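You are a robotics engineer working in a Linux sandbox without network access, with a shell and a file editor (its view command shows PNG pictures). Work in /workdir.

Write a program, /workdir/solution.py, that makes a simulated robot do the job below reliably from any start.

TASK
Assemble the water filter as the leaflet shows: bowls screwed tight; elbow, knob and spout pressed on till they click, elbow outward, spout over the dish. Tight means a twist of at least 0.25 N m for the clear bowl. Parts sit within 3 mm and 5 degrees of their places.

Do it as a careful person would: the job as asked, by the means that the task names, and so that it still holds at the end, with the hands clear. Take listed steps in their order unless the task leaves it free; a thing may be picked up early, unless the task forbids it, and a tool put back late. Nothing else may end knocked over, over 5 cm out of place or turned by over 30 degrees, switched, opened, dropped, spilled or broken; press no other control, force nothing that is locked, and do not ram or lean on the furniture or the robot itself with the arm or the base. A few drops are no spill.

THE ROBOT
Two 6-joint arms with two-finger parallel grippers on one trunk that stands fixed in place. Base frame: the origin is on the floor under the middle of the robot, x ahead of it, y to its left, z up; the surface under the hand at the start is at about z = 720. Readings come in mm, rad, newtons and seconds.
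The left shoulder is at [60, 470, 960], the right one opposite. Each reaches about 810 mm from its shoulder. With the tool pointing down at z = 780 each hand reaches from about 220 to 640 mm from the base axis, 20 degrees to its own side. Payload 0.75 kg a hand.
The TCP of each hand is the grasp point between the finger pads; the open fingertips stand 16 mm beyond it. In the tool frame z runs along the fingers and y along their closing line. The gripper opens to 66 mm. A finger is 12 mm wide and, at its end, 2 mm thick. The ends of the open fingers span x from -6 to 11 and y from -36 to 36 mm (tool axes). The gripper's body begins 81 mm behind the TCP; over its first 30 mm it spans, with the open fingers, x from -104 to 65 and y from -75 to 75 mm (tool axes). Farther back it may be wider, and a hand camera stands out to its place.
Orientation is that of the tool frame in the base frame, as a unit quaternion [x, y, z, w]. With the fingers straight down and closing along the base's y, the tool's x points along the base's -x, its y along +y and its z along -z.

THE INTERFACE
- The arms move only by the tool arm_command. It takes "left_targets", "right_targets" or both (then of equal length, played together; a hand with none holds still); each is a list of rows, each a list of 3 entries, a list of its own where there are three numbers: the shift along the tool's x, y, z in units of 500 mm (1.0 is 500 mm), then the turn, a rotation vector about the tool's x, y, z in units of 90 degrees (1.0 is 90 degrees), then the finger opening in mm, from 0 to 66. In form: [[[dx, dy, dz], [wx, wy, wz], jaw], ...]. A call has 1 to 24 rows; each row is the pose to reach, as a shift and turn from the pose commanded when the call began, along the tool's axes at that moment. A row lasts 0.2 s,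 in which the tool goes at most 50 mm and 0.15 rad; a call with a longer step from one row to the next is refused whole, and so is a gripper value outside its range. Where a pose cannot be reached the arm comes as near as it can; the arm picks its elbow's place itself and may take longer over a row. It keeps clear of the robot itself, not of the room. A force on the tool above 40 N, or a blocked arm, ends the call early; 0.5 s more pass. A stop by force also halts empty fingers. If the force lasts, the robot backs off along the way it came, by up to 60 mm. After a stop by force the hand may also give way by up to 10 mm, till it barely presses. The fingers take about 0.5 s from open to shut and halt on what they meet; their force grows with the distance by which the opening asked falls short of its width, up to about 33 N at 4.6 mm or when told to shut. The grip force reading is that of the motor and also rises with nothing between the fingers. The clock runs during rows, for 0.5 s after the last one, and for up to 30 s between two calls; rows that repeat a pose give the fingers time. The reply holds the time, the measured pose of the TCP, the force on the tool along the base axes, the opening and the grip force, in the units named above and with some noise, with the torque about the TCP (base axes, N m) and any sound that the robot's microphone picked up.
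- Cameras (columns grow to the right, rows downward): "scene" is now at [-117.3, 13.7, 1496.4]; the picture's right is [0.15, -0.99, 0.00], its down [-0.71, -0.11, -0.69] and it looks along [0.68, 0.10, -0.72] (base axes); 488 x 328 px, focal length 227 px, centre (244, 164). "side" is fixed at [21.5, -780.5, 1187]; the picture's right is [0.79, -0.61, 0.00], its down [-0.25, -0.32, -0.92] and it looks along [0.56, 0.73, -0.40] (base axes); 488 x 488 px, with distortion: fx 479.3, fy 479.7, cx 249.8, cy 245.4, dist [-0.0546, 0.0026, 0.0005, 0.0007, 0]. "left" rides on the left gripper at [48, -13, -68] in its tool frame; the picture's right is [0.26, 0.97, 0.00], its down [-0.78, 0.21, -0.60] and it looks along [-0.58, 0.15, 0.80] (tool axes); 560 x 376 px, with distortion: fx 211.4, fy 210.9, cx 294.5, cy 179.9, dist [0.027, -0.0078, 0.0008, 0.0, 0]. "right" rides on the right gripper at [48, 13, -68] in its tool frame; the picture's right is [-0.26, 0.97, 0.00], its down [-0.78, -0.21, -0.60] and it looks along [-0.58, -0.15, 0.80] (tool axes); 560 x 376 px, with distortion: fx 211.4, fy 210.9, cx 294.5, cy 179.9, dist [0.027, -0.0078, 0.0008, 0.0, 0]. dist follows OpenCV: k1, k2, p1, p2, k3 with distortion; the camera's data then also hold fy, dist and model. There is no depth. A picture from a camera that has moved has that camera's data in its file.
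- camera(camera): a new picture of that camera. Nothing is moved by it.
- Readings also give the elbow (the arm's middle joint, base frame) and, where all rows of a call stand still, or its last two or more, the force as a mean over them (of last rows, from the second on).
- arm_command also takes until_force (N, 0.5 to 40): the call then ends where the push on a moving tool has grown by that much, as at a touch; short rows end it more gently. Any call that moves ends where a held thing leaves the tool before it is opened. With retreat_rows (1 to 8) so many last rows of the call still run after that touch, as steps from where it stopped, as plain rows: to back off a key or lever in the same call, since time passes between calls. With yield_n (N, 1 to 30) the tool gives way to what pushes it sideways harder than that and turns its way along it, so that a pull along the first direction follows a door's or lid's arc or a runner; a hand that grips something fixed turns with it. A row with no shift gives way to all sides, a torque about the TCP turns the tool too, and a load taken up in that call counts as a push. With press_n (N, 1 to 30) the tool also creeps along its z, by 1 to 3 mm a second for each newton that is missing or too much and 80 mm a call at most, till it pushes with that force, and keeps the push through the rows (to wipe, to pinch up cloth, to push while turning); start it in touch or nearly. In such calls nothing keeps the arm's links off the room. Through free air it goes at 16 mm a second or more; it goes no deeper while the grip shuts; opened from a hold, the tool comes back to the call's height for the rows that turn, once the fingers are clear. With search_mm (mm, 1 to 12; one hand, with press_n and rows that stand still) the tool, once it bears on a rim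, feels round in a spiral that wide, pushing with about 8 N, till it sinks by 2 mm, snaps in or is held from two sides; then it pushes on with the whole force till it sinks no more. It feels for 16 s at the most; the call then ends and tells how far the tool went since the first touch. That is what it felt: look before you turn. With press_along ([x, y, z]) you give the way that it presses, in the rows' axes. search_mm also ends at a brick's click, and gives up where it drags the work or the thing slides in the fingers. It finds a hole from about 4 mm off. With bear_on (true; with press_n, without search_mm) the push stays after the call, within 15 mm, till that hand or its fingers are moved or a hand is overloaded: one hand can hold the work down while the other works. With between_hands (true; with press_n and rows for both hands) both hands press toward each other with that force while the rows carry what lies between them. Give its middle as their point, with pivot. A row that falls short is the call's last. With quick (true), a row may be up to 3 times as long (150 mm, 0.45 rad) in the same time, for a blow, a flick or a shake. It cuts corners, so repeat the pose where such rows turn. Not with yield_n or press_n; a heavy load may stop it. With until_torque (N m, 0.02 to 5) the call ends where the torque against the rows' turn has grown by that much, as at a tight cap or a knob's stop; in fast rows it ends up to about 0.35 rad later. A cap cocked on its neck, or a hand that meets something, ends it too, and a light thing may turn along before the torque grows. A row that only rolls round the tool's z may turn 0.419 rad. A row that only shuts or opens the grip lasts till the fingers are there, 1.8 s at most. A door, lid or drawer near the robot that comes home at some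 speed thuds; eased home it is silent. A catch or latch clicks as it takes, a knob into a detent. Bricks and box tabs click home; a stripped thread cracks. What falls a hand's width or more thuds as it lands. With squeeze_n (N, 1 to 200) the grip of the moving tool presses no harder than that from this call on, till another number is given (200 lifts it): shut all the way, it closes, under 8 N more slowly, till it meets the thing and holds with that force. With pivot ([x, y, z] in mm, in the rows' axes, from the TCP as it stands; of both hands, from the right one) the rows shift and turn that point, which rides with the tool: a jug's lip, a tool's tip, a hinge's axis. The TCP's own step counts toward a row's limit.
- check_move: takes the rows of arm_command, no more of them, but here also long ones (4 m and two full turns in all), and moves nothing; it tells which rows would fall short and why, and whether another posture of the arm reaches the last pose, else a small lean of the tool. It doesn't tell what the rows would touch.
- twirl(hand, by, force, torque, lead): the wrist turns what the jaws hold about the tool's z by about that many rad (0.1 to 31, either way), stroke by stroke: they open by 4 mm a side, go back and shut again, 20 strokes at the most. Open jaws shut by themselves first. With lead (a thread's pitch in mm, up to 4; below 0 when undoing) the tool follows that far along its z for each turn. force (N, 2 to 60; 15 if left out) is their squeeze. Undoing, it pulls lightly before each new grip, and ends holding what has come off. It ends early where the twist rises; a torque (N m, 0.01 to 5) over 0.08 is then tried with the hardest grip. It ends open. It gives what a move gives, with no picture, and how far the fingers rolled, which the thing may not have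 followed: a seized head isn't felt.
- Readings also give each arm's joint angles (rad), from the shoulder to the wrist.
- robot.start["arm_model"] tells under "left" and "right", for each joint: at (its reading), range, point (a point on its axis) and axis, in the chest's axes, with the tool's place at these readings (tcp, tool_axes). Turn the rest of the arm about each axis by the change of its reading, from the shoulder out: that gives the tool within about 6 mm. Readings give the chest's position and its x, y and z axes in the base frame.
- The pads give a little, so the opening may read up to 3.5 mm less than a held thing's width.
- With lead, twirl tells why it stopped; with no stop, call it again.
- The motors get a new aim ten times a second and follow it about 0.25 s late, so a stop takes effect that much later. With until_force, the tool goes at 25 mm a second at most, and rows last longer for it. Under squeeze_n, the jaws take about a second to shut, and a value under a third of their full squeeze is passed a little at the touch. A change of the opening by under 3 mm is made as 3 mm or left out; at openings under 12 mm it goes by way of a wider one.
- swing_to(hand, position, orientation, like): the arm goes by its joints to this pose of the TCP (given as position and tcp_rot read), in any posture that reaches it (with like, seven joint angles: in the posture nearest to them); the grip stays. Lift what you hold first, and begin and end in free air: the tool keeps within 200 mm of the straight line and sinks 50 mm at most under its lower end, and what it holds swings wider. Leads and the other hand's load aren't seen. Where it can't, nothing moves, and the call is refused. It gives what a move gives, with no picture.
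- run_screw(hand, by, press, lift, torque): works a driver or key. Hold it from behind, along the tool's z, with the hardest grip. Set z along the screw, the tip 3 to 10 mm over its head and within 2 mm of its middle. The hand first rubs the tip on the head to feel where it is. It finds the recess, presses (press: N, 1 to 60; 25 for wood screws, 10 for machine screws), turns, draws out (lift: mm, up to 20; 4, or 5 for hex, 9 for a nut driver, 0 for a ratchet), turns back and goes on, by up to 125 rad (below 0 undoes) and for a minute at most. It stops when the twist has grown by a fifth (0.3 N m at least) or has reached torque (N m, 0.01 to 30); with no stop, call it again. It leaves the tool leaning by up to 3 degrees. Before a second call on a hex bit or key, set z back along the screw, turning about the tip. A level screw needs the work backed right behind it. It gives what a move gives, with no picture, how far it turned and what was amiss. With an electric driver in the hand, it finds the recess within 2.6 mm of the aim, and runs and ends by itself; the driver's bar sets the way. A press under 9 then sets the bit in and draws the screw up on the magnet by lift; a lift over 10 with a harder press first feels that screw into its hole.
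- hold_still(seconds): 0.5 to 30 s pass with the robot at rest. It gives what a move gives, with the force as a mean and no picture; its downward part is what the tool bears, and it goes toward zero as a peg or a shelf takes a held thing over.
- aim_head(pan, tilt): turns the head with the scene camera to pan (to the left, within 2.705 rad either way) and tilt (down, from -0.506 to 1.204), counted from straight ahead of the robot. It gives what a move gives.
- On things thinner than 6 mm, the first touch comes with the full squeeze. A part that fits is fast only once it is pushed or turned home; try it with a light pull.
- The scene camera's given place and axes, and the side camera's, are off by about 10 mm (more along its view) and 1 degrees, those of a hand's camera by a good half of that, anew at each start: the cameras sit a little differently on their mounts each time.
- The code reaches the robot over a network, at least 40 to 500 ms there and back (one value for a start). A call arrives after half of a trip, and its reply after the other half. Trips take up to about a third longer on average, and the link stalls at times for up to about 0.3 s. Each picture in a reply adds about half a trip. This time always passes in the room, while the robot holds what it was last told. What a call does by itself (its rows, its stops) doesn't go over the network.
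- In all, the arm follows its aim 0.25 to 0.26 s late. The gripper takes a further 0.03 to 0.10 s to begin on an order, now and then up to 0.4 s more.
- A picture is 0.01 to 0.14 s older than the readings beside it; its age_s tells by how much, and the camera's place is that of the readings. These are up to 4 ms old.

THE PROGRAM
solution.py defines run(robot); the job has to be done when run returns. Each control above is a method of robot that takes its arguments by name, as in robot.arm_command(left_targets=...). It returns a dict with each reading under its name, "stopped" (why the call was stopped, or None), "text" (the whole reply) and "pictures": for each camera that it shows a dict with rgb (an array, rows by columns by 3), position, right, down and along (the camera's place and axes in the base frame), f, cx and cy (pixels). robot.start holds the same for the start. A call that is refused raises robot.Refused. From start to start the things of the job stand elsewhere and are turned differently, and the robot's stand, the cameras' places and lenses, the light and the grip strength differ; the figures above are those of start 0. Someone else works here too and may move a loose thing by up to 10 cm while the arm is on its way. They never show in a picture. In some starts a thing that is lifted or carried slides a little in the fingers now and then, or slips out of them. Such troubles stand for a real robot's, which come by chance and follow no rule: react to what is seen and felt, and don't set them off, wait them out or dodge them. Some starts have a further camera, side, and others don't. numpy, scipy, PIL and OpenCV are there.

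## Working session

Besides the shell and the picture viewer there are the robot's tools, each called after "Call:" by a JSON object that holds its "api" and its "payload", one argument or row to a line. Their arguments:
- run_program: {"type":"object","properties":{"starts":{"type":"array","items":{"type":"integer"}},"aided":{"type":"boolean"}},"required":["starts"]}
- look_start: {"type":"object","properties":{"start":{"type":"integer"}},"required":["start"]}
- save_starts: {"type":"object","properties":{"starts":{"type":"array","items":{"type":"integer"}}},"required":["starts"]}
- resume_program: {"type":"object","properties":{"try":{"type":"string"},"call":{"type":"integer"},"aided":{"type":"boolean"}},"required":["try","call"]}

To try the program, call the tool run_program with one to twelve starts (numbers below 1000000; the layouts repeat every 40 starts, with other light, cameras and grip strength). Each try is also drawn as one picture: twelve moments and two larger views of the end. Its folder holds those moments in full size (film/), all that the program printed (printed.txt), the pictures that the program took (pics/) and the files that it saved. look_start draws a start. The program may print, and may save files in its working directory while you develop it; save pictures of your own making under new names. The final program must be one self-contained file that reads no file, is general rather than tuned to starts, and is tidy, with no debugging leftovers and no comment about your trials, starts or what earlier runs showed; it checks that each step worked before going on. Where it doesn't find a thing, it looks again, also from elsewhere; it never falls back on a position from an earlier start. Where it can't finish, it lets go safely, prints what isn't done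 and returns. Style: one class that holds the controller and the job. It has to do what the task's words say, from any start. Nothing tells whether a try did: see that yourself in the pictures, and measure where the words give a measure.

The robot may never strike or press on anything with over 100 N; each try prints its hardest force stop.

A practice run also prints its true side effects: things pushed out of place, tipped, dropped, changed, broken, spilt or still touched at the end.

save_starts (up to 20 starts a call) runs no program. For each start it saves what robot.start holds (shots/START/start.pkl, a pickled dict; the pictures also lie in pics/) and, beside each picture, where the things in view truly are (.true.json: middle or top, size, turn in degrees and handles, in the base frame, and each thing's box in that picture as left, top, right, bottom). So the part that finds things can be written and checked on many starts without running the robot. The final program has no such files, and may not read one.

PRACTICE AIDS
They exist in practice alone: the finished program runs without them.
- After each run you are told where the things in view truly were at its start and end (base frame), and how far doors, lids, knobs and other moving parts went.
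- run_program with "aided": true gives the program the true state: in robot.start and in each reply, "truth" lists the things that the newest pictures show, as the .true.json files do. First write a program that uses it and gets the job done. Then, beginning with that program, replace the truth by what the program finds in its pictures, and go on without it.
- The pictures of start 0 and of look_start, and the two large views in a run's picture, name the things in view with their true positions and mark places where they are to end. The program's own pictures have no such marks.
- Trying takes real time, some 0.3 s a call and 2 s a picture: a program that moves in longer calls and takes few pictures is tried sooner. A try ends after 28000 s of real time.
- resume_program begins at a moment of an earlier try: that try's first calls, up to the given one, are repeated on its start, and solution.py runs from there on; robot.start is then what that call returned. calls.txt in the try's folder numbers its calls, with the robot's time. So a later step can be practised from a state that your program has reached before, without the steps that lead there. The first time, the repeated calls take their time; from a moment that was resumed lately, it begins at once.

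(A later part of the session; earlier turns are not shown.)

```bash
cd /workdir && cat dev/src/a_geo.py dev/src/b_vis.py
```

```text
"""Assembles the water filter with two soft arms and the cameras on their hands.

Lengths are in mm and angles in rad. A pose is a 4 x 4 matrix in the robot's base frame.
"""
from contextlib import suppress
from functools import lru_cache
from itertools import permutations, product
from types import SimpleNamespace as NS

import cv2
import numpy as np
from scipy.sparse.csgraph import dijkstra
from scipy.spatial.transform import Rotation

cv2.setNumThreads(1)
X, Y, Z = np.eye(3)
TABLE = 720.0


# ---------------------------------------------------------------- geometry

def dot(a, b):
    return np.einsum('...i,...i', a, b)


def norm(v):
    return np.sqrt(dot(v, v))


def unit(v):
    v = np.asarray(v, float)
    return v / np.maximum(norm(v), 1e-9)[..., None]


def cross(a, b):
    return a[..., [1, 2, 0]] * b[..., [2, 0, 1]] - a[..., [2, 0, 1]] * b[..., [1, 2, 0]]


def shift(p):
    """The pose, or the poses, that shift by p."""
    p = np.asarray(p, float)
    T = np.tile(np.eye(4), p.shape[:-1] + (1, 1))
    T[..., :3, 3] = p
    return T


def spin(axis, angle):
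    """The pose, or the poses, that turn about axis 0, 1 or 2."""
    T = np.tile(np.eye(4), np.shape(angle) + (1, 1))
    i, j = (axis + 1) % 3, (axis + 2) % 3
    T[..., i, i] = T[..., j, j] = np.cos(angle)
    T[..., j, i] = np.sin(angle)
    T[..., i, j] = -T[..., j, i]
    return T


def frame(origin, z, x):
    """The pose with this origin and z axis whose x axis comes nearest to x."""
    z = unit(z)
    y = unit(cross(z, np.asarray(x, float)))
    T = shift(origin + 0 * y)
    T[..., :3, :3] = np.stack(np.broadcast_arrays(cross(y, z), y, z), -1)
    return T


def inv(T):
    back = shift(-np.einsum('...ji,...j', T[..., :3, :3], T[..., :3, 3]))
    back[..., :3, :3] = np.swapaxes(T[..., :3, :3], -1, -2)
    return back


def carry(T, points):
    """Points of a frame, seen from outside of it."""
    origin = T[..., :3, 3] if np.ndim(points) == 1 else T[..., None, :3, 3]
    return np.asarray(points, float) @ np.swapaxes(T[..., :3, :3], -1, -2) + origin


def twist(x):
    """The pose of a shift and a rotation vector."""
    T = shift(x[..., :3])
    T[..., :3, :3] = Rotation.from_rotvec(x[..., 3:]).as_matrix()
    return T


def untwist(T):
    return np.concatenate([T[..., :3, 3], Rotation.from_matrix(T[..., :3, :3]).as_rotvec()], -1)


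def angle(a, b):
    return np.arccos(np.clip(dot(unit(a), unit(b)), -1, 1))


def yaw_of(T):
    return np.arctan2(T[1, 0], T[0, 0])


def belief(mm, degrees, axes=np.eye(4)):
    """The information matrix of a pose that is known this well along and about some axes, given in its frame."""
    spread = np.r_[np.broadcast_to(mm, 3), np.radians(np.broadcast_to(degrees, 3))]
    J = untwist(inv(axes) @ twist(1e-4 * np.eye(6)) @ axes) * 1e4 / spread
    return J @ J.T


def mesh(*ranges):
    """All combinations of the given values, one flat array for each range."""
    return [a.ravel() for a in np.meshgrid(*ranges, indexing='ij')]


# ---------------------------------------------------------------- the arms

SIDES = dict(left=1, right=-1)
LINKS = ((2, (0, 0, 0)), (1, (59.6, 0, 300)), (1, (0, 0, 300)), (2, (0, 0, 0)), (1, (0, 0, 0)), (2, (0, 0, 199.75)))
LOW = np.array([-2.0, -1.7, 0.5, -2.9, 0.25, -2.95])
HIGH = np.array([2.0, 1.2, 2.75, 2.9, 2.12, 2.95])
# How far each joint trails its aim: by itself, for each N m of weight, and the same two against its motion.
LAG = np.array([[0, 0, 5.5, 0], [6.5, -3.6, 7, 0.8], [0, -3.2, 5.5, 0], [0, 0, 1.5, 0], [-1.5, 0, 1.5, 0], [0, 0, 3, 0]]) * 1e-3
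GIVE = np.array([5.7, 5.7, 4.5, 15, 15, 30]) * 1e-3  # How far each joint gives for each N m.
ERROR_SPREAD = np.r_[8, 8, 8, np.radians([1.5, 2, 2, 4, 4, 4]), 0.7, 0.7, 0.7, np.radians([0.3, 0.3, 0.3])]


def links(root, q):
    """The frames at the far end of each link, for joint angles q."""
    T, frames = shift(root), []
    for j, (axis, length) in enumerate(LINKS):
        T = T @ spin(axis, q[..., j]) @ shift(length)
        frames.append(T)
    return frames


def joints_for(root, T):
    """The joint angles that give the tool poses T. Out of reach, the elbow comes out nearly straight."""
    wrist = T[..., :3, 3] - T[..., :3, 2] * LINKS[5][1][2] - root
    (offset, _, upper), lower = LINKS[1][1], LINKS[2][1][2]
    kink, upper = np.arctan2(offset, upper), np.hypot(offset, upper)
    waist = np.arctan2(wrist[..., 1], wrist[..., 0])
    bend = np.arccos(np.clip((dot(wrist, wrist) - upper ** 2 - lower ** 2) / (2 * upper * lower), -1, 0.963))
    shoulder = angle(wrist, Z) - np.arctan2(lower * np.sin(bend), upper + lower * np.cos(bend)) - kink
    M = spin(1, -shoulder - bend - kink) @ spin(2, -waist) @ T
    return np.stack([waist, shoulder, bend + kink, np.arctan2(M[..., 1, 2], M[..., 0, 2]),
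                     np.arccos(np.clip(M[..., 2, 2], -1, 1)), np.arctan2(M[..., 2, 1], -M[..., 2, 0])], -1)


def leverage(q, point):
    """The torque on each joint for each N that pushes up at a point of the tool."""
    frames = links(np.zeros(3), q)
    pivots = np.array([np.zeros(3)] + [T[:3, 3] for T in frames[:-1]])
    return cross(np.array([T[:3, axis] for T, (axis, _) in zip(frames, LINKS)]), carry(frames[-1], point) - pivots)[:, 2] / 1000


def lag_terms(q, trend):
    """What each joint's lag depends on: the torque of the arm's weight and which way it last went."""
    frames = links(np.zeros(3), q)
    F = [T[..., :3, 3] for T in frames]
    masses = ((0.8, F[1] / 2), (0.7, (F[1] + F[2]) / 2), (0.9, 0.45 * F[5] + 0.55 * F[2]))
    torque = np.stack([sum(dot(frames[j][..., :3, LINKS[j][0]], cross(centre - F[min(j - 1, 2) if j else 0], -9.81e-3 * mass * Z))
                           for mass, centre in masses[max(0, min(j - 1, 2)):]) for j in range(6)], -1)
    return np.stack(np.broadcast_arrays(1.0, torque, trend, trend * np.abs(torque)), -1)


def pointing(place, heading, tilt, roll=0.0):
    """A tool pose that leans by tilt from straight down toward heading, the camera behind it."""
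    return shift(place) @ spin(2, heading) @ spin(1, np.pi - tilt) @ spin(2, roll)


# ---------------------------------------------------------------- seeing

# Log brightness, red over green, blue over green, and the spreads of brightness and hue.
COLOURS = dict(white=(0.6, 0, 0, 0.4, 0.15), shade=(-0.1, 0, 0, 0.4, 0.15), grey=(0.25, 0, 0.02, 0.6, 0.14),
               black=(-1.3, -0.05, 0, 0.5, 0.18), slate=(-0.8, -0.04, 0.04, 0.45, 0.15), chrome=(0.1, 0, 0, 1.5, 0.14),
               blue=(-0.3, -0.55, 0.5, 0.7, 0.28), red=(-0.25, 0.98, -0.1, 0.6, 0.33), orange=(-0.4, 0.5, -0.5, 0.6, 0.25),
               green=(-0.45, -0.8, -0.5, 0.6, 0.28), brass=(-0.2, 0.25, -0.9, 0.6, 0.35), wood=(-0.25, 0.35, -0.42, 0.6, 0.2),
               table=(-0.15, -0.235, -0.2, 0.5, 0.12), glass=(-0.45, -0.26, -0.11, 0.3, 0.08), finger=(-1.5, 0, 0, 0.6, 0.3))
NAMES = list(COLOURS)
TONES = np.array(list(COLOURS.values()), np.float32)
BLUR = 0.3  # Pixels by which an outline looks drawn in.


def tone(rgb):
    log = np.log(rgb + 0.08)
    return np.stack([np.log(rgb.mean(-1) + 0.02), log[..., 0] - log[..., 1], log[..., 2] - log[..., 1]], -1)


def likeness(tones, known):
    """How like a known colour the tones are, from 0 to 1."""
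    d = tones - known[..., :3]
    d = (d[..., 0] / known[..., 3]) ** 2 + (d[..., 1] ** 2 + d[..., 2] ** 2) / known[..., 4] ** 2
    return 1 / (1 + 0.5 * d + 0.25 * d * d)


def shape(rounds=(), boxes=(), tubes=(), lines=(), step=3.0):
    """The edges and solids of a thing, as short pieces of rounded creases between two faces.

    rounds: foot, axis, length, radius, bore, bevel, colours of side, end and bore, and letters
    for what shows (side, foot, top; in capitals, the bore's rim). boxes: corners, bevel, colour.
    tubes: points, radius, colour. lines: ends, outward direction, number of pieces, colour.
    """
    rows, solids = [], []

    def add(points, tangent, face_a, face_b, radius, colour_a, colour_b):
        rest = np.tile([radius, NAMES.index(colour_a), NAMES.index(colour_b)], (len(points), 1))
        rows.append(np.hstack([points] + [np.broadcast_to(v, points.shape) for v in (tangent, face_a, face_b)] + [rest]))

    def along(length):
        count = max(1, round(length / step))
        return (np.arange(count)[:, None] + 0.5) / count

    for foot, axis, length, radius, bore, bevel, colours, shows in rounds:
        side, end, inner = (colours.split() * 3)[:3]
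        foot, axis = np.array(foot, float), unit(axis)
        turn = 2 * np.pi * along(max(2 * np.pi * radius, 12 * step))
        across = unit(cross(axis, X if abs(axis[0]) < 0.9 else Y))
        out = np.cos(turn) * across + np.sin(turn) * cross(axis, across)
        solids.append(np.r_[foot, axis, length, radius, bore])
        if 's' in shows:
            add(foot + axis * length * along(length), axis, 0, 0, radius, side, side)
        for letter, centre, up in (('f', foot, -axis), ('t', foot + axis * length, axis)):
            if letter in shows:
                add(centre - up * bevel + out * (radius - bevel), cross(axis, out), up, out, bevel, end, side)
            if letter.upper() in shows:
                add(centre + out * bore, cross(axis, out), up, -out, 0, end, inner)
    for low, high, bevel, colour in boxes:
        low, size = np.add(low, bevel), np.subtract(high, low) - 2 * bevel
        for i, s, t in zip(*mesh(range(3), (0, 1), (0, 1))):
            e, f, g = np.roll(np.eye(3), -i, 0)
            if i == 2 or (t, s)[i]:
                add(low + size * (s * f + t * g + e * along(size[i] / 2)), e, f * (2 * s - 1), g * (2 * t - 1), bevel, colour, colour)
    for points, radius, colour in tubes:
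            add(a + (b - a) * along(norm(b - a)), unit(b - a), 0, 0, radius, colour, colour)
            solids.append(np.r_[a, unit(b - a), norm(b - a), radius, 0])
    for a, b, out, count, colour in lines:
        add(a + (b - a) * along(count * step), unit(b - a), out, out, 0, colour, colour)
    A = np.concatenate(rows)
    return NS(points=A[:, :3], tangent=A[:, 3:6], face_a=A[:, 6:9], face_b=A[:, 9:12], radius=A[:, 12:13],
              colour_a=A[:, 13].astype(int), colour_b=A[:, 14].astype(int), solids=np.reshape(solids, (-1, 9)),
              boxes=[(np.add(low, 0.4 * bevel), np.subtract(high, 0.4 * bevel)) for low, high, bevel, _ in boxes])


def hidden(form, eye, points, grow=-0.3):
    """Which points the solids of a shape hide from the eye."""
    ray, far = unit(points - eye), norm(points - eye)[:, None] - 0.7
    foot, axis, (length, radius, bore) = form.solids[:, :3], form.solids[:, 3:6], form.solids[:, 6:].T
    start = eye - foot
    start_z, ray_z = dot(start, axis), ray @ axis.T + 1e-9
    slope = np.maximum(1 - ray_z ** 2, 1e-9)
    middle, miss = (ray_z * start_z - ray @ start.T) / slope, dot(start, start) - start_z ** 2
    wall, hole = (np.sqrt(np.maximum(middle ** 2 - (miss - r * r) / slope, 0))
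                  for r in (radius + grow, np.maximum(bore - grow, 0) * (bore > 0)))
    ends = np.array([-grow - start_z, length + grow - start_z])[:, None] / ray_z
    enter = np.maximum(np.maximum(ends.min(0), middle - wall), 0)
    leave = np.minimum(np.minimum(ends.max(0), middle + wall), far)
    hollow = np.maximum(np.minimum(leave, middle + hole) - np.maximum(enter, middle - hole), 0)
    covered = (leave - enter - hollow > 0.05).any(1)
    for low, high in form.boxes:
        ends = np.array([low - grow - eye, high + grow - eye])[:, None] / (ray + 1e-9)
        covered |= np.minimum(ends.max(0).min(1), far[:, 0]) > np.maximum(ends.min(0).max(1), 0)
    return covered


def contour(form, eye, keep=None):
    """The outlines and the borders between colours that a shape shows to the eye."""
    view = eye - form.points
    view -= form.tangent * dot(view, form.tangent)[:, None]
    sine, view = np.minimum(form.radius / (norm(view)[:, None] + 1e-9), 1), unit(view)
    aside, count = cross(form.tangent, view) * np.sqrt(1 - sine ** 2), len(view)
    normal = np.concatenate([sine * view + aside, sine * view - aside, unit(form.face_a + form.face_b)])
    source, facing_a, facing_b = np.arange(3 * count) % count, dot(view, form.face_a), dot(view, form.face_b)
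    points = form.points[source] + normal * form.radius[source]
    out = np.concatenate([normal[:2 * count], form.face_b - form.face_a])
    colour = np.concatenate([np.where(facing_a > 0, form.colour_a, form.colour_b)] * 2 + [form.colour_a])
    if keep is None:
        shown = (dot(normal, form.face_a[source]) >= 0) & (dot(normal, form.face_b[source]) >= 0)
        shown[2 * count:] = (facing_a > 0.1) & (facing_b > 0.1) & (form.colour_a != form.colour_b)
        keep = np.flatnonzero(shown)
        keep = keep[~hidden(form, eye, points[keep])]
    return NS(points=points[keep], tangent=form.tangent[source[keep]], out=out[keep], colour=colour[keep], keep=keep)


def table_colour(rgb):
    """The mean colour of the green table in a picture, which serves as white balance."""
    pixels = rgb[::3, ::3].reshape(-1, 3).astype(np.float32) + 1
    red, blue = np.log(pixels[:, [0, 2]] / pixels[:, 1:2]).T
    green = (red + blue < -0.33) & (red < -0.1) & (red > -0.7) & (blue < -0.05) & (pixels[:, 1] > 45)
    return np.median(pixels[green], 0) if green.mean() > 0.02 else None


def camera_pose(picture):
    return frame(np.array(picture['position'], float), picture['along'], picture['right'])


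def make_view(picture, table):
    """A picture in balanced colours, with its lens and its camera's pose as the robot gives it."""
    rgb = cv2.GaussianBlur(picture['rgb'].astype(np.float32), (0, 0), 0.6) * np.float32([0.77, 1, 0.8] / table)
    return NS(rgb=rgb, focal=np.array([picture['f'], picture.get('fy', picture['f'])]),
              centre=np.array([picture['cx'], picture['cy']]) - 0.5, dist=picture.get('dist', np.zeros(5)),
              pose=camera_pose(picture), free=np.ones(rgb.shape[:2], np.uint8))


def project(view, points):
    """The pixels of points in the camera's frame."""
    depth = np.maximum(points[..., 2], 1.0)
    x, y = points[..., 0] / depth, points[..., 1] / depth
    r, (k1, k2, p1, p2, k3) = np.minimum(x * x + y * y, 4), view.dist
    gain = 1 + r * (k1 + r * (k2 + r * k3))
    return np.stack([x * gain + 2 * p1 * x * y + p2 * (r + 2 * x * x),
                     y * gain + 2 * p2 * x * y + p1 * (r + 2 * y * y)], -1) * view.focal + view.centre


def sample(image, pixels):
    pixels = pixels.astype(np.float32)
    values = cv2.remap(image, pixels.reshape(-1, *pixels.shape[-2:]), None, cv2.INTER_LINEAR)
    return values.reshape(pixels.shape[:-1] + image.shape[2:])


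def find_edges(view, form, T, reach, others=()):
    """Seeks a shape's edges within reach pixels. T and the poses of others are in the camera's frame."""
    lines = contour(form, inv(T)[:3, 3])
    points, turn = carry(T, lines.points), T[:3, :3].T
    pixels = project(view, points)
    tangent, out = (project(view, points + 0.1 * v @ turn) - pixels for v in (lines.tangent, lines.out))
    normal = unit(tangent[:, ::-1] * [1, -1])
    normal *= np.sign(dot(normal, out))[:, None]
    seen = (points[:, 2] > 15) & (pixels > 3).all(1) & (pixels < np.array(view.free.shape[::-1]) - 4).all(1)
    if seen.any():
        seen &= sample(view.free, pixels) > 0
    for other, pose in others:
        seen[seen] = ~hidden(other, inv(pose)[:3, 3], carry(inv(pose), points[seen]), 1.0)
    edges = NS(points=lines.points[seen], normal=normal[seen], at=pixels[seen], keep=lines.keep[seen],
               colour=lines.colour[seen], size=10 * norm(tangent[seen]), weight=np.zeros(seen.sum()))
    if not seen.any():
        return edges
    steps = np.arange(-reach - 2, reach + 3.0)
    probes = edges.at[:, None] + steps[:, None] * edges.normal[:, None]
    rgb, free = sample(view.rgb, probes), sample(view.free, probes) > 0
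    like, slope = likeness(tone(rgb), TONES[edges.colour][:, None]), norm(rgb[:, 2:] - rgb[:, :-2])
    before, here, after = slope[:, :-2], slope[:, 1:-1], slope[:, 2:]
    leaves_colour = np.maximum(like[:, :-4], like[:, 1:-3]) - np.minimum(like[:, 4:], like[:, 3:-1])
    mirrors = edges.colour[:, None] == NAMES.index('chrome')
    score = np.clip(3 * leaves_colour, 0.3 * mirrors, 1) * np.minimum(here / 0.25, 1)
    score *= (here >= before) & (here > after) & free[:, :-4] & free[:, 4:]
    best = np.arange(len(score)), np.argmax(score * np.exp(-0.5 * (steps[2:-2] / (0.7 * reach + 0.5)) ** 2), 1)
    fine = 0.5 * (before - after)[best] / np.minimum((before - 2 * here + after)[best], -1e-6)
    edges.weight = score[best] * (score[best] > 0.1)
    edges.at = edges.at + (steps[2:-2][best[1]] + (fine + BLUR) * (edges.weight > 0))[:, None] * edges.normal
    return edges


def misses(view, edges, T):
    """How many pixels each edge is missed by, and how a twist of the shape changes that."""
    points = carry(T, edges.points)
    pixels = project(view, points + 0.01 * np.r_[np.zeros((1, 3)), T[:3, :3].T][:, None])
    slope = 100 * dot(edges.normal, pixels[1:] - pixels[0]).T
    return dot(edges.normal, edges.at - pixels[0]), np.c_[slope, cross(edges.points, slope)]


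def fit(views, form, guess, known, reaches=(12, 8, 5, 3, 2), others=(), start=None):
    """Moves a shape till its edges lie on those in the views. known is the information on the guess."""
    T, eyes = guess if start is None else start, [inv(view.pose) for view in views]
    for reach in reaches:
        found = [find_edges(view, form, eye @ T, reach, [(f, eye @ pose) for f, pose in others])
                 for view, eye in zip(views, eyes)]
        trust = np.concatenate([edges.weight * np.minimum(edges.size / 1.5, 1) for edges in found])
        if (trust > 0).sum() < 6:
            return NS(pose=T, share=0.0, count=0, merit=-np.inf, info=0 * known, edges=found, hit=trust < 0)
        for scale in (0.6, 0.3, 0.25):
            miss, J = map(np.concatenate, zip(*(misses(v, e, eye @ T) for v, e, eye in zip(views, found, eyes))))
            weighted = J.T * trust / ((1 + (miss / (scale * reach)) ** 2) * (0.7 + 0.15 * reach)) ** 2
            T = T @ twist(np.linalg.solve(weighted @ J + known, weighted @ miss - known @ untwist(inv(guess) @ T)))
    hit = (trust > 0) & (np.abs(miss) < 1.2)
    return NS(pose=T, share=hit.mean(), count=int(hit.sum()), merit=3 * hit.sum() - 2 * len(hit), info=weighted @ J,
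              edges=found, hit=hit)


def tube_support(view, spine, radius):
    """How well both sides of a tube show along these points of its middle, from 0 to 1."""
    points = carry(inv(view.pose), spine)
    pixels, half = project(view, points), radius * view.focal[0] / np.maximum(points[..., 2:], 15)
    normal = unit(np.gradient(pixels, axis=-2)[..., ::-1] * [1, -1])
    a, b, c, d = (sample(view.rgb, pixels + out * normal) for out in (half + 1.2, half - 1.2, 1.2 - half, -1.2 - half))
    both, free = np.sqrt(np.minimum(norm(a - b) / 0.3, 1) * np.minimum(norm(c - d) / 0.3, 1)), sample(view.free, pixels) > 0
    return (both * free).sum(-1) / (free.sum(-1) + 5)


def fit_arc(views, kind, starts, doubts, others=()):
    """Fits the spout, whose mirroring tube offers many false edges, from the likeliest of a table of starts, one to a row."""
    def support(poses):
        return np.mean([tube_support(view, carry(poses, kind.spine), kind.radius) for view in views], 0)

    doubts, results = np.broadcast_to(doubts, starts.shape[:2]), []
    likely = support(starts) - doubts
    for row in np.argsort(-likely.max(1))[:15]:
        best = row, likely[row].argmax()
        result = fit(views, kind.form, starts[best], belief((1, 1, 4), (1.5, 1.5, 10)), (4, 3, 2), others)
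        on_arc = np.concatenate([edges.points[:, 2] > ARC_FROM for edges in result.edges])
        found = np.concatenate([edges.weight for edges in result.edges]) * result.hit
        result.merit = found[on_arc].sum() / (on_arc.sum() + 10) + COARSE * support(result.pose) - doubts[best]
        results.append(result)
    return max(results, key=lambda result: result.merit)


ARC_FROM, COARSE = -99, 1


def finger_lines(width, depth):
    """For each finger its outer edge and its pad's far edge, at these depths behind the tip."""
    depth = np.asarray(depth, float)[:, None]
    outer = [8.2, width / 2 + 2.08, 16] + depth * [0.203, 0.435, -1]
    pad = [-1.5, width / 2 - 0.07, 16] + depth * [-0.363, 0.101, -1]
    return [(side, outer * [1, side, 1], pad * [1, side, 1]) for side in (1, -1)]


def finger_shape(width):
    lines = []
    for side, outer, pad in finger_lines(width, (0, 2, 45, 55)):
        lines += [(outer[1], outer[2], X, 30, 'finger'), (pad[1], pad[3], -side * Y, 30, 'finger'),
                  (pad[0] + 6.7 * X, pad[0] + 1.7 * X, Z, 10, 'finger')]
    return shape(lines=lines)


def mask_fingers(view, mount, width):
    for side, outer, pad in finger_lines(width, np.linspace(0, 56, 5)):
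        knuckle = [(x, side * (width / 2 + y), z) for x, z in ((22, -40), (30, -49), (26, -58), (20, -72), (-30, -85)) for y in (8, 25)]
        for points in (np.r_[outer, pad, outer[:1] - 2 * X], np.r_[knuckle, pad[-1:]]):
            hull = cv2.convexHull(project(view, carry(inv(mount), points)).round().astype(np.int32))
            cv2.fillConvexPoly(view.free, hull, 0)
            cv2.polylines(view.free, [hull], True, 0, 3)


# ---------------------------------------------------------------- the table as a chart

CELL, MARGIN = 4.0, 70


def chart(views, low=(100, -760), high=(940, 720)):
    """Cells on the table, and for each how far the views agree on a colour at some height over it."""
    cells = np.stack(np.meshgrid(*map(np.arange, low, high, (CELL, CELL)), indexing='ij'), -1).astype(np.float32)

    @lru_cache(3)
    def layer(height):
        seen = []
        for view in views:
            local = carry(inv(view.pose), np.dstack([cells, np.full(cells.shape[:2], TABLE + height)])).astype(np.float32)
            pixels, far = project(view, local), norm(local)
            weight = sample(view.free, pixels) * (local[..., 2] > 0.45 * far) * (400 / np.maximum(far, 250)) ** 3
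            seen.append((weight > 0.03, weight[weight > 0.03], tone(sample(view.rgb, pixels)[weight > 0.03])))
        return seen

    @lru_cache(None)
    def agreement(colour, height):
        total, count = np.zeros((2,) + cells.shape[:2], np.float32)
        for where, weight, tones in layer(height):
            total[where] += weight * likeness(tones, TONES[NAMES.index(colour)])
            count[where] += weight
        return np.pad(total / (count + 0.02), MARGIN)

    return NS(cells=cells, agreement=agreement)


def table_top(table):
    """The outline of the green table top on a chart."""
    green = table.agreement('table', 0)[MARGIN:-MARGIN, MARGIN:-MARGIN] > 0.45
    green = cv2.morphologyEx(green.astype(np.uint8), cv2.MORPH_OPEN, np.ones((9, 9), np.uint8))
    return cv2.boxPoints(cv2.minAreaRect(table.cells[green > 0]))


def outline_of(pose, low, high):
    """The outline of a box as seen from above."""
    return carry(pose, block(*zip(low[:2], high[:2]), 0))[[0, 1, 3, 2], :2]


def inside(outline, places):
    """How far places lie within a rectangle."""
    inward = unit(np.roll(outline, -1, 0) - outline)
    return dot(places[..., None, :2] - outline, inward).min(-1)


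def match(table, kind, rest, yaws, count, outline=None):
    """The poses, with their scores, at which a thing's probes (colour, weight, points) best find their colours.

    Each eighth of a turn gives its own best places, so that a thing's look-alike turns are all tried.
    """
    rows, columns = table.cells.shape[:2]
    rest, scores = shift(-carry(rest, kind.middle) * [1, 1, 0]) @ rest, np.zeros((len(yaws), rows, columns), np.float32)
    spots = [(2 * round(z / 2) if z < 12 else 6 * round(z / 6), x, y, colour, weight / len(points))
             for colour, weight, points in kind.probes for x, y, z in carry(rest, points)]
    for height, x, y, colour, weight in sorted(spots):
        seen = weight * table.agreement(colour, max(height, 0))
        for score, (i, j) in zip(scores, (carry(spin(2, yaws), [x, y, 0])[:, :2] / CELL + MARGIN).round().astype(int)):
            score += seen[i:i + rows, j:j + columns]
    if outline is not None:
        scores *= inside(outline, table.cells) > 5
    found = []
    for sector in np.array_split(np.arange(len(yaws)), min(8, len(yaws))):
        score, yaw = scores[sector].max(0), yaws[sector][scores[sector].argmax(0)]
        peaks = np.argwhere((score == cv2.dilate(score, np.ones((11, 11), np.uint8))) & (score > 0.15))
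        for i, j in peaks[np.argsort(-score[tuple(peaks.T)])[:count]]:
            found.append((score[i, j], shift([*table.cells[i, j], TABLE]) @ spin(2, yaw[i, j]) @ rest))
    return found


def best_of(found, count):
    return sorted(found, key=lambda entry: -entry[0])[:count]


def visibility(view, points):
    """The share of the points that lie in the free part of a view."""
    local = carry(inv(view.pose), points)
    return np.mean(sample(view.free, project(view, local)) * (local[:, 2] > 0.45 * norm(local)))
```

```bash
cd /workdir && cat dev/src/d_robot.py
```

```text
class Trouble(Exception):
    """A step did not work out."""


class OutOfReach(Trouble):
    """The arm came only as near as it could."""


class Blocked(Trouble):
    """The hand or its load met something unforeseen."""


class FilterAssembly:
    """The controller of the two arms and the job that they do."""

    def __init__(self, robot):
        self.robot, self.reply = robot, robot.start
        self.arms = [self.new_arm(name, side) for name, side in SIDES.items()]
        self.tables, self.sightings, self.base, self.things, self.unseen = {}, [], None, [], []
        self.table = self.last_arm = None
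        self.random = np.random.default_rng(0)

    def new_arm(self, name, side):
        arm = NS(name=name, side=side, root=np.array([60, 470 * side, 960.0]), errors=np.zeros(15), jaw=66.0, load=None,
                 home=np.array([0.15 * side, -0.25, 1.95, 0, 1.35, 0]), adrift=True, trend=np.zeros(6),
                 lag=LAG.copy(), lag_info=np.tile(np.diag([1, 10, 4, 100.0]), (6, 1, 1)))
        arm.mount = arm.given_mount = inv(self.read_pose(arm)) @ camera_pose(self.reply['pictures'][name])
        arm.aim = self.joints(arm)
        return arm

    # ------------------------------------------------------------ where the arms are

    def reading(self, arm, name):
        return np.array(self.reply[f'{arm.name}_{name}'], float)

    def read_pose(self, arm):
        return twist(np.r_[self.reading(arm, 'position'), Rotation.from_quat(self.reading(arm, 'tcp_rot')).as_rotvec()])

    def joints(self, arm):
        """The joint readings, from the tool's pose, which is read more finely than they are."""
        return joints_for(arm.root, self.read_pose(arm))

    def tool(self, arm, q=None, errors=None):
        """Where the tool truly is at these joint readings, or now."""
        q, errors = self.joints(arm) if q is None else q, arm.errors if errors is None else errors
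        return links(arm.root + errors[:3], q + errors[3:9])[-1] @ twist(errors[9:])

    def solve(self, arm, T):
        """The joint readings that truly give the tool poses T."""
        return joints_for(arm.root + arm.errors[:3], T @ inv(twist(arm.errors[9:]))) - arm.errors[3:9]

    # ------------------------------------------------------------ moving

    def swing(self, arm, q):
        """Goes to q through free air and thereby learns the commanded pose anew."""
        aim = q + dot(arm.lag, lag_terms(q, 0))
        T = links(arm.root, aim)[-1]
        with suppress(self.robot.Refused):
            self.reply = self.robot.swing_to(hand=arm.name, position=T[:3, 3].tolist(),
                                             orientation=Rotation.from_matrix(T[:3, :3]).as_quat().tolist())
            arm.aim, arm.adrift = aim, False

    def bearing(self, arm):
        """Where each joint stands in its band of friction, from -1 to 1."""
        if arm.adrift:
            return arm.trend
        q = self.joints(arm)
        middle, top = (dot(arm.lag, lag_terms(q, trend)) for trend in (0, 1))
        return np.clip((arm.aim - q - middle) / np.maximum(top - middle, 1e-3), -1, 1)

    def send(self, arm, aims, may_stop=False, **options):
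        """Commands these joint angles, one row each. Tells why the arm stopped, if it was meant to feel its way."""
        self.last_arm = arm
        T = links(arm.root, np.r_[[arm.aim], aims])[-1]
        steps = untwist(inv(T[:-1]) @ T[1:])
        parts = np.maximum(norm(steps[:, :3]) / 48, norm(steps[:, 3:]) / 0.14).astype(int) + 1
        aims = np.concatenate([np.linspace(a, b, n + 1)[1:] for a, b, n in zip([arm.aim, *aims], aims, parts)])
        for first in range(0, len(aims), 24):
            batch = aims[first:first + 24]
            steps = untwist(inv(links(arm.root, arm.aim)[-1]) @ links(arm.root, batch)[-1])
            rows = [[(step[:3] / 500).tolist(), (step[3:] / (np.pi / 2)).tolist(), float(arm.jaw)] for step in steps]
            self.reply = self.robot.arm_command(**{arm.name + '_targets': rows}, **options)
            arm.aim = batch[-1]
            if 'out of reach' in self.reply['text']:
                arm.aim, arm.adrift = self.joints(arm), True
                self.swing(arm, arm.aim)
                raise OutOfReach('the arm cannot go there')
            if self.reply['stopped']:
                arm.aim, arm.adrift = self.joints(arm), True
                if 'left the tool' in self.reply['stopped']:
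                    raise Trouble('the load has slipped out of the fingers')
                if not (may_stop or options):
                    raise Blocked(self.reply['stopped'])
                return self.reply['stopped']
        return None

    def follow(self, arm, path, pace=40.0, afresh=False, **options):
        """Follows a fine path of joint readings, easing in and out and making up for sag and friction.

        Afresh, the aims come from the model of the lag alone; else they go on from the last aim.
        """
        path = np.r_[[self.joints(arm)], path]
        T = links(arm.root, path)[-1]
        steps = untwist(inv(T[:-1]) @ T[1:])
        effort = np.max([norm(steps[:, :3]) / pace, norm(steps[:, 3:]) / 0.11, np.abs(np.diff(path, axis=0)).max(1) / 0.13], 0)
        effort = np.r_[0, np.cumsum(effort + 1e-9)]
        count = int(effort[-1] + 3) if effort[-1] > 0.5 else 1
        speed = np.minimum(3, np.minimum(np.arange(count + 1), count + 1 - np.arange(count + 1)))
        rows = np.stack([np.interp(np.cumsum(speed) / speed.sum() * effort[-1], effort, q) for q in path.T], 1)
        trends = [self.bearing(arm)]
        for step in np.diff(rows, axis=0):
            trends.append(np.clip(trends[-1] + step / 0.002, -1, 1))
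        terms, arm.trend = lag_terms(rows, np.array(trends)), trends[-1]
        aims = rows + dot(arm.lag, terms)
        fade = np.minimum(np.arange(count)[:, None] / 3, 1) if afresh else 0
        stopped = self.send(arm, aims[1:] + (arm.aim - aims[0]) * (1 - fade), **options)
        if afresh and count > 4 and not (stopped or arm.adrift):
            arm.lag_info += terms[-1][:, :, None] * terms[-1][:, None]
            gain = np.linalg.solve(arm.lag_info, terms[-1][..., None])[..., 0]
            arm.lag += gain * np.clip(rows[-1] - self.joints(arm), -0.01, 0.01)[:, None]
        return stopped

    def glide(self, arm, goal, pace=15.0, **options):
        """Moves the tool straight to a pose."""
        return self.follow(arm, self.line(arm, self.tool(arm), goal), pace, **options)

    def settle(self, arm, goal, point, axis, across=0.6):
        """Brings a point that rides with the tool to its place at the goal, most exactly across the axis.

        The big joints stick and slip, above all when they turn back, so small errors are left to the wrist.
        """
        weights = np.r_[np.diag([3.0, 3, 0.7]) @ frame(np.zeros(3), axis, axis[[1, 2, 0]] + 0.1)[:3, :3].T @ np.eye(3, 6),
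                        50 * np.eye(3, 6, 3)]

        def error(q):
            T = self.tool(arm, q)
            return np.concatenate([carry(goal, point) - carry(T, point), untwist(goal @ inv(T))[..., 3:]], -1)

        for attempt in range(6):
            q = self.joints(arm)
            miss, wanted = error(q), self.solve(arm, goal) - q
            free = np.abs(wanted) > np.where(wanted * self.bearing(arm) > 0, [4, 3, 6, 0, 0, 0], [8, 6, 12, 0, 0, 0]) * 1e-3
            there = norm(cross(miss[:3], axis)) < across * (1 + attempt / 5) and not free[:3].any()
            if there or norm(self.reading(arm, 'wrist_force')) > 14:
                break
            J = weights @ (miss - error(q + 1e-4 * np.eye(6))).T * 1e4 * free
            self.follow(arm, [q + 0.85 * np.linalg.solve(J.T @ J + 400 * np.eye(6), J.T @ weights @ miss)])
        self.note('settled', attempt, error(self.joints(arm)) * [1, 1, 1, 57, 57, 57])

    def arrive(self, arm, goal, point, way, across=0.6):
        """Comes to a pose along a way, stopping short at first so that no joint has to turn back."""
        self.glide(arm, shift(-3.5 * way) @ goal, 8)
        self.settle(arm, goal, point, way, across)

    def relax(self, arm):
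        """Aims at where the arm is, so that it stops pushing."""
        q = self.joints(arm)
        self.send(arm, np.tile(q + dot(arm.lag, lag_terms(q, 0)), (2, 1)))

    def press(self, arm, force, rows, aside=np.zeros(3), **options):
        """Pushes straight down with this force, moving aside meanwhile."""
        aims = joints_for(arm.root, shift(np.linspace(0 * aside, aside, rows)) @ links(arm.root, arm.aim)[-1])
        self.send(arm, aims, press_n=force, press_along=(-self.tool(arm)[2, :3]).tolist(), **options)
        arm.adrift = True

    def rock(self, arm, point):
        """Presses down while the hand rights itself about a point and leans back, which frees a load that is wedged on its peg."""
        tool, swing = self.tool(arm), np.radians(18 - np.abs(np.r_[-15:19:3, 18]))
        poses = links(arm.root, arm.aim)[-1] @ shift(point) @ spin(1, -np.sign(tool[2, 0]) * swing) @ shift(-point)
        self.send(arm, joints_for(arm.root, poses), press_n=6, press_along=(-tool[2, :3]).tolist())
        arm.adrift = True

    def push_till_click(self, arm, point):
        """Pushes straight down at a point of the tool, ever harder. Tells whether something clicked.

        Each joint's aim leads by what that joint gives, so that no sideways force builds up.
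        """
        start, top, lead = arm.aim, self.tool(arm)[2, 3], -GIVE * leverage(self.joints(arm), point)
        for force in (10, 18, 24, 29, 33, 35):
            more = np.clip(force - self.reading(arm, 'wrist_force')[2], 2, 10)
            stopped = self.send(arm, arm.aim + np.minimum(np.arange(1, 6) / 3, 1)[:, None] * more * lead, may_stop=True)
            clicked = any(sound in self.reply['text'] for sound in ('snap', 'click'))
            self.note('push', force, self.reading(arm, 'wrist_force'), self.tool(arm)[:3, 3], clicked, stopped)
            if clicked or stopped or self.tool(arm)[2, 3] < top - 14:
                break
        if not stopped:
            self.send(arm, np.linspace(arm.aim, start, 4)[1:])
        return clicked

    def twist_felt(self, arm):
        """The torque against a clockwise roll of the hand."""
        return -self.reading(arm, 'moment') @ self.read_pose(arm)[:3, 2]

    def line(self, arm, start, goal):
        """The joint readings along a straight way of the tool."""
        step = untwist(inv(start) @ goal)
        count = int(max(norm(step[:3]) / 6, norm(step[3:]) / 0.04)) + 1
        return self.solve(arm, start @ twist(np.linspace(0, 1, count + 1)[1:, None] * step))

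    def set_jaw(self, arm, opening, rows=1, **options):
        arm.jaw = opening
        self.send(arm, np.tile(arm.aim, (rows, 1)), **options)

    # ------------------------------------------------------------ looking

    def look(self, camera):
        """A new view from a hand or, with None, from the head."""
        name = camera.name if camera else 'scene'
        picture = self.robot.camera(camera=name)['pictures'][name]
        if name not in self.tables:
            self.tables[name] = table_colour(picture['rgb'])
        view = make_view(picture, self.tables[name])
        if camera:
            view.arm, view.width = camera, self.reading(camera, 'width')
            view.q = joints_for(camera.root, view.pose @ inv(camera.given_mount))
            view.tool = self.tool(camera, view.q)
            view.pose = view.tool @ camera.mount
            mask_fingers(view, camera.mount, view.width)
        return view

    def look_from(self, arm, q):
        """A view from this posture, or from as near to it as the arm comes."""
        with suppress(OutOfReach):
            self.travel(arm, q)
        return self.look(arm)

    def calibrate_mount(self, arm):
        """Finds the camera's true place on the hand from the outlines of the fingers."""
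        views = []
        for opening in (20, 42, 66):
            self.set_jaw(arm, opening, 3)
            views.append(self.look(arm))
            views[-1].free[:], views[-1].pose = 1, np.eye(4)
        forms, known, results = [finger_shape(view.width) for view in views], belief((5, 5, 10), 0.7), []
        for depth in (0, -14, 14):
            error = np.r_[0, 0, depth, 0, 0, 0.0]
            for reach in (45, 40, 30, 20, 14, 10, 6, 4, 3, 2):
                T, info, pull, hits = inv(arm.mount @ twist(error)), known, -known @ error, []
                for view, form in zip(views, forms):
                    edges = find_edges(view, form, T, reach)
                    miss, J = misses(view, edges, T)
                    slope = J[:, :3] @ T[:3, :3].T
                    J = -np.c_[slope, cross(carry(T, edges.points), slope)]
                    weighted = J.T * edges.weight / ((1 + (2 * miss / reach) ** 2) * (0.7 + 0.15 * reach)) ** 2
                    info, pull = info + weighted @ J, pull + weighted @ miss
                    hits += list((edges.weight > 0) & (np.abs(miss) < 1))
                error += np.linalg.solve(info, pull)
            results.append((np.mean(hits), error))
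        share, error = max(results, key=lambda result: result[0])
        self.note('mount', arm.name, share, error * [1, 1, 1, 100, 100, 100])
        if share > 0.6:
            arm.mount = arm.mount @ twist(error)
        return share > 0.6

    def sight_base(self, view, result):
        """Adds a sighting of the base and refits the errors of both arms and the base's place to all."""
        spread = 3 * np.linalg.inv(result.info + belief(50, 10)) + np.linalg.inv(belief(0.5, 0.12))
        self.sightings.append((view.arm.side, view.q, inv(view.arm.mount @ inv(view.pose) @ result.pose),
                               np.linalg.cholesky(np.linalg.inv(spread)).T))
        sides, q, seen, weights = map(np.array, zip(*self.sightings))

        def residuals(x):
            base, out = shift([x[0], x[1], TABLE]) @ spin(2, x[2]), np.zeros((len(q), 6))
            for arm, errors in zip(self.arms, x[3:].reshape(2, -1)):
                own = sides == arm.side
                if own.any():
                    out[own] = untwist(seen[own] @ inv(self.tool(arm, q[own], errors)) @ base)
            return dot(weights, out[:, None])

        x = np.r_[self.base[:2, 3], yaw_of(self.base), self.arms[0].errors, self.arms[1].errors]
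        known = np.diag(np.r_[0, 0, 0, ERROR_SPREAD ** -2, ERROR_SPREAD ** -2])
        for scale in (100, 5, 3):
            miss = residuals(x)
            J = np.stack([1e4 * (residuals(x + 1e-4 * e) - miss).ravel() for e in np.eye(len(x))], 1)
            weighted = J.T * np.repeat(1 / (1 + dot(miss, miss) / scale ** 2), 6)
            x = x - np.linalg.solve(weighted @ J + known, weighted @ miss.ravel() + known @ x)
        self.base = shift([x[0], x[1], TABLE]) @ spin(2, x[2])
        self.arms[0].errors, self.arms[1].errors = x[3:].reshape(2, -1)

    def spot_base(self, views):
        """Roughly where the base is."""
        for _, pose in best_of(match(chart(views), BASE, UPRIGHT, np.radians(np.arange(-30, 31, 3)), 1), 1):
            return pose
        raise Trouble('the base is nowhere to be seen')

    def calibrate_arm(self, arm):
        """Looks at the base from many postures, to learn how the arm's readings err."""
        targets = carry(self.base, block(0, np.arange(-90, 91, 10) + 40 * arm.side, DECK))
        good, tour = 0, self.viewpoints(arm, targets, 14)[::-1]
        while tour and good < 10:
            view = self.look_from(arm, tour.pop(int(np.argmin(norm(tour - self.joints(arm)))) if good else -1))
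            if good < 3:
                starts = [self.base @ shift([x, y, 0]) for x, y in zip(*mesh((0, -30, 30) if not good else 0, (0, -24, 24, -48, 48)))]
                result = max((fit([view], BASE.form, T, belief(15, 4), (24, 16, 10, 6, 4)) for T in starts), key=lambda r: r.count)
                result = fit([view], BASE.form, result.pose, belief(50, 10), (4, 3, 2))
            else:
                result = fit([view], BASE.form, self.base, belief(15, 4), (14, 8, 5, 3, 2))
            self.note('view', arm.name, result.share, result.count, untwist(inv(self.base) @ result.pose) * [1, 1, 1, 57, 57, 57])
            if result.share > 0.65 and result.count > 120:
                self.sight_base(view, result)
                good += 1
        if good < 5:
            raise Trouble(f'the {arm.name} camera does not make out the base')
        self.note('errors', arm.name, arm.errors * np.repeat([1, 57, 57, 1, 57], 3), self.base[:3, 3])

    def overview(self, arm, vary=0.0):
        """Views of this arm's half of the table from high above, from varied places if asked."""
        views, arm.jaw = [], 66.0
        for x, y, z, heading, tilt in LOOKOUTS:
            change = vary * self.random.uniform((-0.04, -0.06, 0, 0, -0.1, -0.5), (0.04, 0, 0, 0, 0.1, 0.5))
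            views.append(self.look_from(arm, self.solve(arm, pointing([x, y * arm.side, z], heading * arm.side, tilt)) + change))
        return views

    def calibrate(self):
        """Learns how the hands and their cameras truly lie. Returns views of the whole table."""
        self.sightings = []
        for arm in self.arms:
            self.swing(arm, arm.home)
        self.base = self.spot_base([self.look(None)])
        self.unseen = [(UNSEEN, self.base)]
        views = []
        for arm in self.arms:
            self.calibrate_mount(arm)
            self.calibrate_arm(arm)
            views += self.overview(arm)
        for view in views:
            view.pose = self.tool(view.arm, view.q) @ view.arm.mount
        return views

    def note(self, *words, **extra):
        pass
```

```bash
cd /workdir && cat tmp/exp_spout.py; echo ------; cat solution.py; echo -----; cat tmp/whole_stub.py; echo ----; cat dev/harness.py
```

```text
from harness import *
def wiggle(J,arm,point,deg=5,force=5):
    tool=J.tool(arm); up=frame(point,tool[2,:3],Y)
    ph=np.linspace(0,4*np.pi,17)[1:]; amp=np.radians(deg)*np.minimum(1,np.minimum(ph,4*np.pi-ph)/1.5)
    turns=spin(0,np.r_[amp*np.cos(ph),0,0])@spin(1,np.r_[amp*np.sin(ph),0,0])
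    poses=links(arm.root,arm.aim)[-1]@up@turns@inv(up)
    J.send(arm,joints_for(arm.root,poses),press_n=force,press_along=(-tool[2,:3]).tolist()); arm.adrift=True
def trial(J,N,strategies):
    t=J.named('spout')[0]; seat0=STEPS[-1][1]; rng=np.random.default_rng(J.robot.n); k=0; move=None; stuck=0
    while k<N:
        try:
            if move is None:
                move=J.next_move([t],seat0)
                if move.stopover is not None: J.carry_out(move); move=None; continue
                J.grip(move); arm=move.arm; J.glide(arm,shift(J.lift_for(t)*Z)@J.tool(arm)); J.check_load(arm)
            k+=1; kind=t.kind
            goal=J.hover(move); a=rng.uniform(0,6.28); goal=shift(rng.uniform(0,1.5)*np.array([np.cos(a),np.sin(a),0]))@goal; seat=goal@arm.load.pose
            def offset(): return (J.tool(arm)@arm.load.pose-seat)[:3,3]
            def rec(tag):
                z0=offset()[2]; F=J.reading(arm,'wrist_force'); ok=J.check_swing(arm); o=offset(); tr=[x for x in J.robot.truth if 'spout' in x['name']]
                return f"{tag}(z{z0:.1f}>{o[2]:.1f} l{norm(o[:2]):.0f} t{np.degrees(angle((J.tool(arm)@arm.load.pose)[:3,2],Z)):.0f} F{norm(F[:2]):.0f}"+(f" TRUE z{tr[0]['centre'][2]-827:.0f} t{tr[0]['tilt']})" if tr else ')')
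            J.arrive(arm,shift((kind.mouth+7)*Z)@goal,arm.load.pose[:3,3],-Z)
            J.glide(arm,shift((kind.mouth-3)*Z-offset())@J.tool(arm),4); J.press(arm,4,9)
            s=rec('P')
            if 11.5<offset()[2]<18.5: J.press(arm,4,7,search_mm=4); s+=' '+rec('search')
            if 4.5<offset()[2]<11.5:
                st=strategies[stuck%len(strategies)]; stuck+=1
                if st=='search': J.press(arm,4,7,search_mm=3)
                elif st=='wiggle': wiggle(J,arm,carry(arm.load.pose,5*Z))
                elif st=='more': J.press(arm,6,12)
                s+=' *'+rec(st)
            J.note('EXP',s); J.back_off(arm,(kind.rise-offset()[2])*Z)
        except Trouble as e:
            J.note('EXP trouble',e); J.recover([e]); move=None
            if t.seat is not None: t.seat=None; t.in_doubt=True; J.recover([])
    J.done()
------
import sys; sys.path.insert(0,'/workdir/dev'); sys.path.insert(0,'/workdir/tmp')
from exp_spout import *
@guarded
def run(robot): trial(resume(robot,'052_start265',761),30,['wiggle','search'])
-----
import sys; sys.path.insert(0,'/workdir/dev')
from harness import *
@guarded
def run(robot): whole(Dev(robot))
----
import pickle,time,os,sys,copy,traceback
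from show import *
import job
class Counted:
    def __init__(s,robot,n=0): s.r=robot; s.n=n; s.start=robot.start; s.Refused=robot.Refused; s.truth=robot.start.get('truth'); s.log=[]; s.pic=None; s.wait=0
    def __getattr__(s,name):
        f=getattr(s.r,name)
        def call(**kw):
            t=time.time(); r=f(**kw); s.n+=1; s.wait+=time.time()-t
            if r.get('truth'): s.truth=r['truth']
            if name=='camera': s.pic=r['pictures'][kw['camera']]
            else:
                o={k:(len(v) if k.endswith('targets') else np.round(v,2).tolist() if isinstance(v,(list,float)) else v) for k,v in kw.items()}
                with open('calls_dev.txt','a') as g: g.write(f"#{s.n} {name} {o} :: {r['text']}\n".replace('\n',' | ')+'\n')
            return r
        return call
def fmt(w):
    if isinstance(w,(float,np.floating)): return f'{w:.2f}'
    if isinstance(w,np.ndarray): return '['+' '.join(f'{x:.1f}' if abs(x)>=3 else f'{x:.2f}' for x in w.ravel())+']'
    return str(w)
class Dev(job.FilterAssembly):
    def __init__(s,robot,resume=None):
        s.t0=time.time()
        if not resume: super().__init__(Counted(robot))
        else:
            s.robot=Counted(robot)
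            st=pickle.load(open(f'/workdir/runs/{resume[0]}/state{resume[1]}.pkl','rb')); s.__dict__.update(st); s.robot.n=resume[1]
    def note(s,*words,view=None,fits=(),loud=False,extra={}):
        if view is not None and hasattr(view,'arm'):
            with open('notes.pkl','ab') as f: pickle.dump(dict(**extra,n=s.robot.n,words=words,arm=view.arm.name,mount=view.arm.mount,pose=view.pose,tool=view.tool,width=view.width,table=s.tables[view.arm.name],fit=fits[0].pose if fits else None,base=s.base,things=[(t.name,t.pose) for t in s.things],truth=view.truth,png=cv2.imencode('.png',view.raw['rgb'])[1],cam={k:v for k,v in view.raw.items() if k!='rgb'}),f)
        line=f'#{s.robot.n} '+' '.join(fmt(w) for w in words)
        with open('log.txt','a') as f: f.write(line+'\n')
        if loud: print(line)
        if view is not None:
            os.makedirs('ov',exist_ok=True); im=draw(view,fits,2)
            cv2.imwrite(f"ov/{s.robot.n:04d}_{words[0].split()[0]}.jpg",(im[::-1,::-1] if hasattr(view,'arm') else im)[...,::-1],[1,92])
    def follow(s,arm,path,*a,**k):
        q0,aim0,tr0=s.joints(arm),arm.aim.copy(),arm.trend.copy(); r=super().follow(arm,path,*a,**k)
        with open('servo.pkl','ab') as f: pickle.dump(dict(n=s.robot.n,arm=arm.name,q0=q0,goal=path[-1],q1=s.joints(arm),aim0=aim0,aim1=arm.aim,tr0=tr0,tr1=arm.trend,k=k,stop=r,adrift=arm.adrift,F=s.reading(arm,'wrist_force')),f)
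        return r
    def look(s,c):
        v=super().look(c); v.raw=s.robot.pic; v.truth=s.robot.truth; return v
    def say(s,*w,**k): s.note(*w,loud=True,**k)
    def checkpoint(s,tag=''):
        pickle.dump({k:v for k,v in s.__dict__.items() if k not in('robot','t0','reply') and not callable(v)}|dict(reply={k:v for k,v in s.reply.items() if k!='pictures'}),open(f'state{s.robot.n}.pkl','wb')); s.note('checkpoint',tag)
    def keep(s,view,tag=''):
        "save a view for offline work"
        d=NS(picture=view.raw,table=s.tables[view.arm.name if hasattr(view,'arm') else 'scene'],pose=view.pose,tag=tag,n=s.robot.n,truth=view.truth,base=s.base,
             **(dict(arm=view.arm.name,mount=view.arm.mount,q=view.q,width=view.width) if hasattr(view,'arm') else {}))
        with open('views.pkl','ab') as f: pickle.dump(d,f)
    def true(s,name):
        return [t for t in s.robot.start['truth'] if name in t['name']]
    def done(s): print(f'calls {s.robot.n} real {time.time()-s.t0:.0f}s cpu {time.process_time():.0f}s sim {s.reply["clock"]} mem {__import__("resource").getrusage(0).ru_maxrss//1000}')
def load_views(run):
    out=[]
    with open(f'/workdir/runs/{run}/views.pkl','rb') as f:
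        while True:
            try: d=pickle.load(f)
            except EOFError: return out
            V=make_view(d.picture,d.table); V.__dict__.update({k:v for k,v in d.__dict__.items() if k!='picture'}); V.raw=d.picture['rgb']
            if hasattr(d,'mount'): mask_fingers(V,d.mount,d.width)
            out.append(V)
NAMEMAP={'red seal ring':'ring','sediment candle':'sediment','carbon candle':'carbon','ceramic candle':'ceramic','drip dish':'dish','drip grid':'grid','clear bowl':'bowl','blue inlet elbow':'elbow','green knob':'knob','chrome spout':'spout'}
def resume(robot,run,n):
    J=Dev(robot,(run,n)); J.reply=robot.start
    for t in J.things:
        t.kind=KINDS[t.name]
        for k,v in dict(fast=False,pressed=False,in_doubt=False,tried=[]).items(): t.__dict__.setdefault(k,v)
        if t.seat is not None: t.seat=min((s for n,s in STEPS if n==t.name),key=lambda s:norm((s-t.seat).ravel()))
    return J
def state(J,a,tag=''):
    r=J.reply; J.say(tag,'tcp',J.tool(a)[:3,3]-J.base[:3,3],*(['load',untwist(inv(J.base@a.load.thing.seat)@J.tool(a)@a.load.pose)*[1,1,1,57,57,57]] if a.load else []),'F',J.reading(a,'wrist_force'),'M',J.reading(a,'moment'),'w',J.reading(a,'width'),J.reading(a,'grasp_force'),
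        ' | '.join(l for l in r['text'].split('\n') if not l.startswith(('left','right','chest','head','clock','stops so'))))
def rel(J,names):
    "truth of the things in the newest picture, relative to the base's origin"
    b=[t for t in J.robot.truth if 'base' in t['name']]
    if not b: return 'no base'
    b=b[0]; B=shift([*b['centre'][:2],720])@spin(2,np.radians(b['yaw']+90))
    return f"base {b['centre'][:2]} {b['yaw']} "+' '.join(f"{t['name'].split()[-1]}{carry(inv(B),np.array(t['centre'])).round().astype(int).tolist()} y{t['yaw']:.0f} t{t['tilt']}" for t in J.robot.truth if any(n in t['name'] for n in names) and norm(carry(inv(B),np.array(t['centre']))[:1])<45 and abs(carry(inv(B),np.array(t['centre']))[1])<230)
def guarded(f):
    def run(robot):
        try: f(robot)
        except Exception as e:
            tb=traceback.extract_tb(e.__traceback__); print('EXC',repr(e)[:200],' < '.join(f'{t.name}:{t.lineno}' for t in tb[::-1][:6]))
    return run

def whole(J,first=0,last=99):
    try:
        if not J.things:
            J.persist(J.prepare); J.checkpoint('surveyed')
            for t in J.things:
                if t.name in MOVABLE: J.persist(J.clear_early,t)
            J.checkpoint('cleared')
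        for k,(name,seat) in list(enumerate(STEPS))[first:last]:
            J.persist(J.fit_part,name,seat); J.note('truth',rel(J,[name])); J.checkpoint(f'step {k+1}')
    except Trouble as e: print('GAVE UP',e)
    finally: J.done()
    J.withdraw()
```

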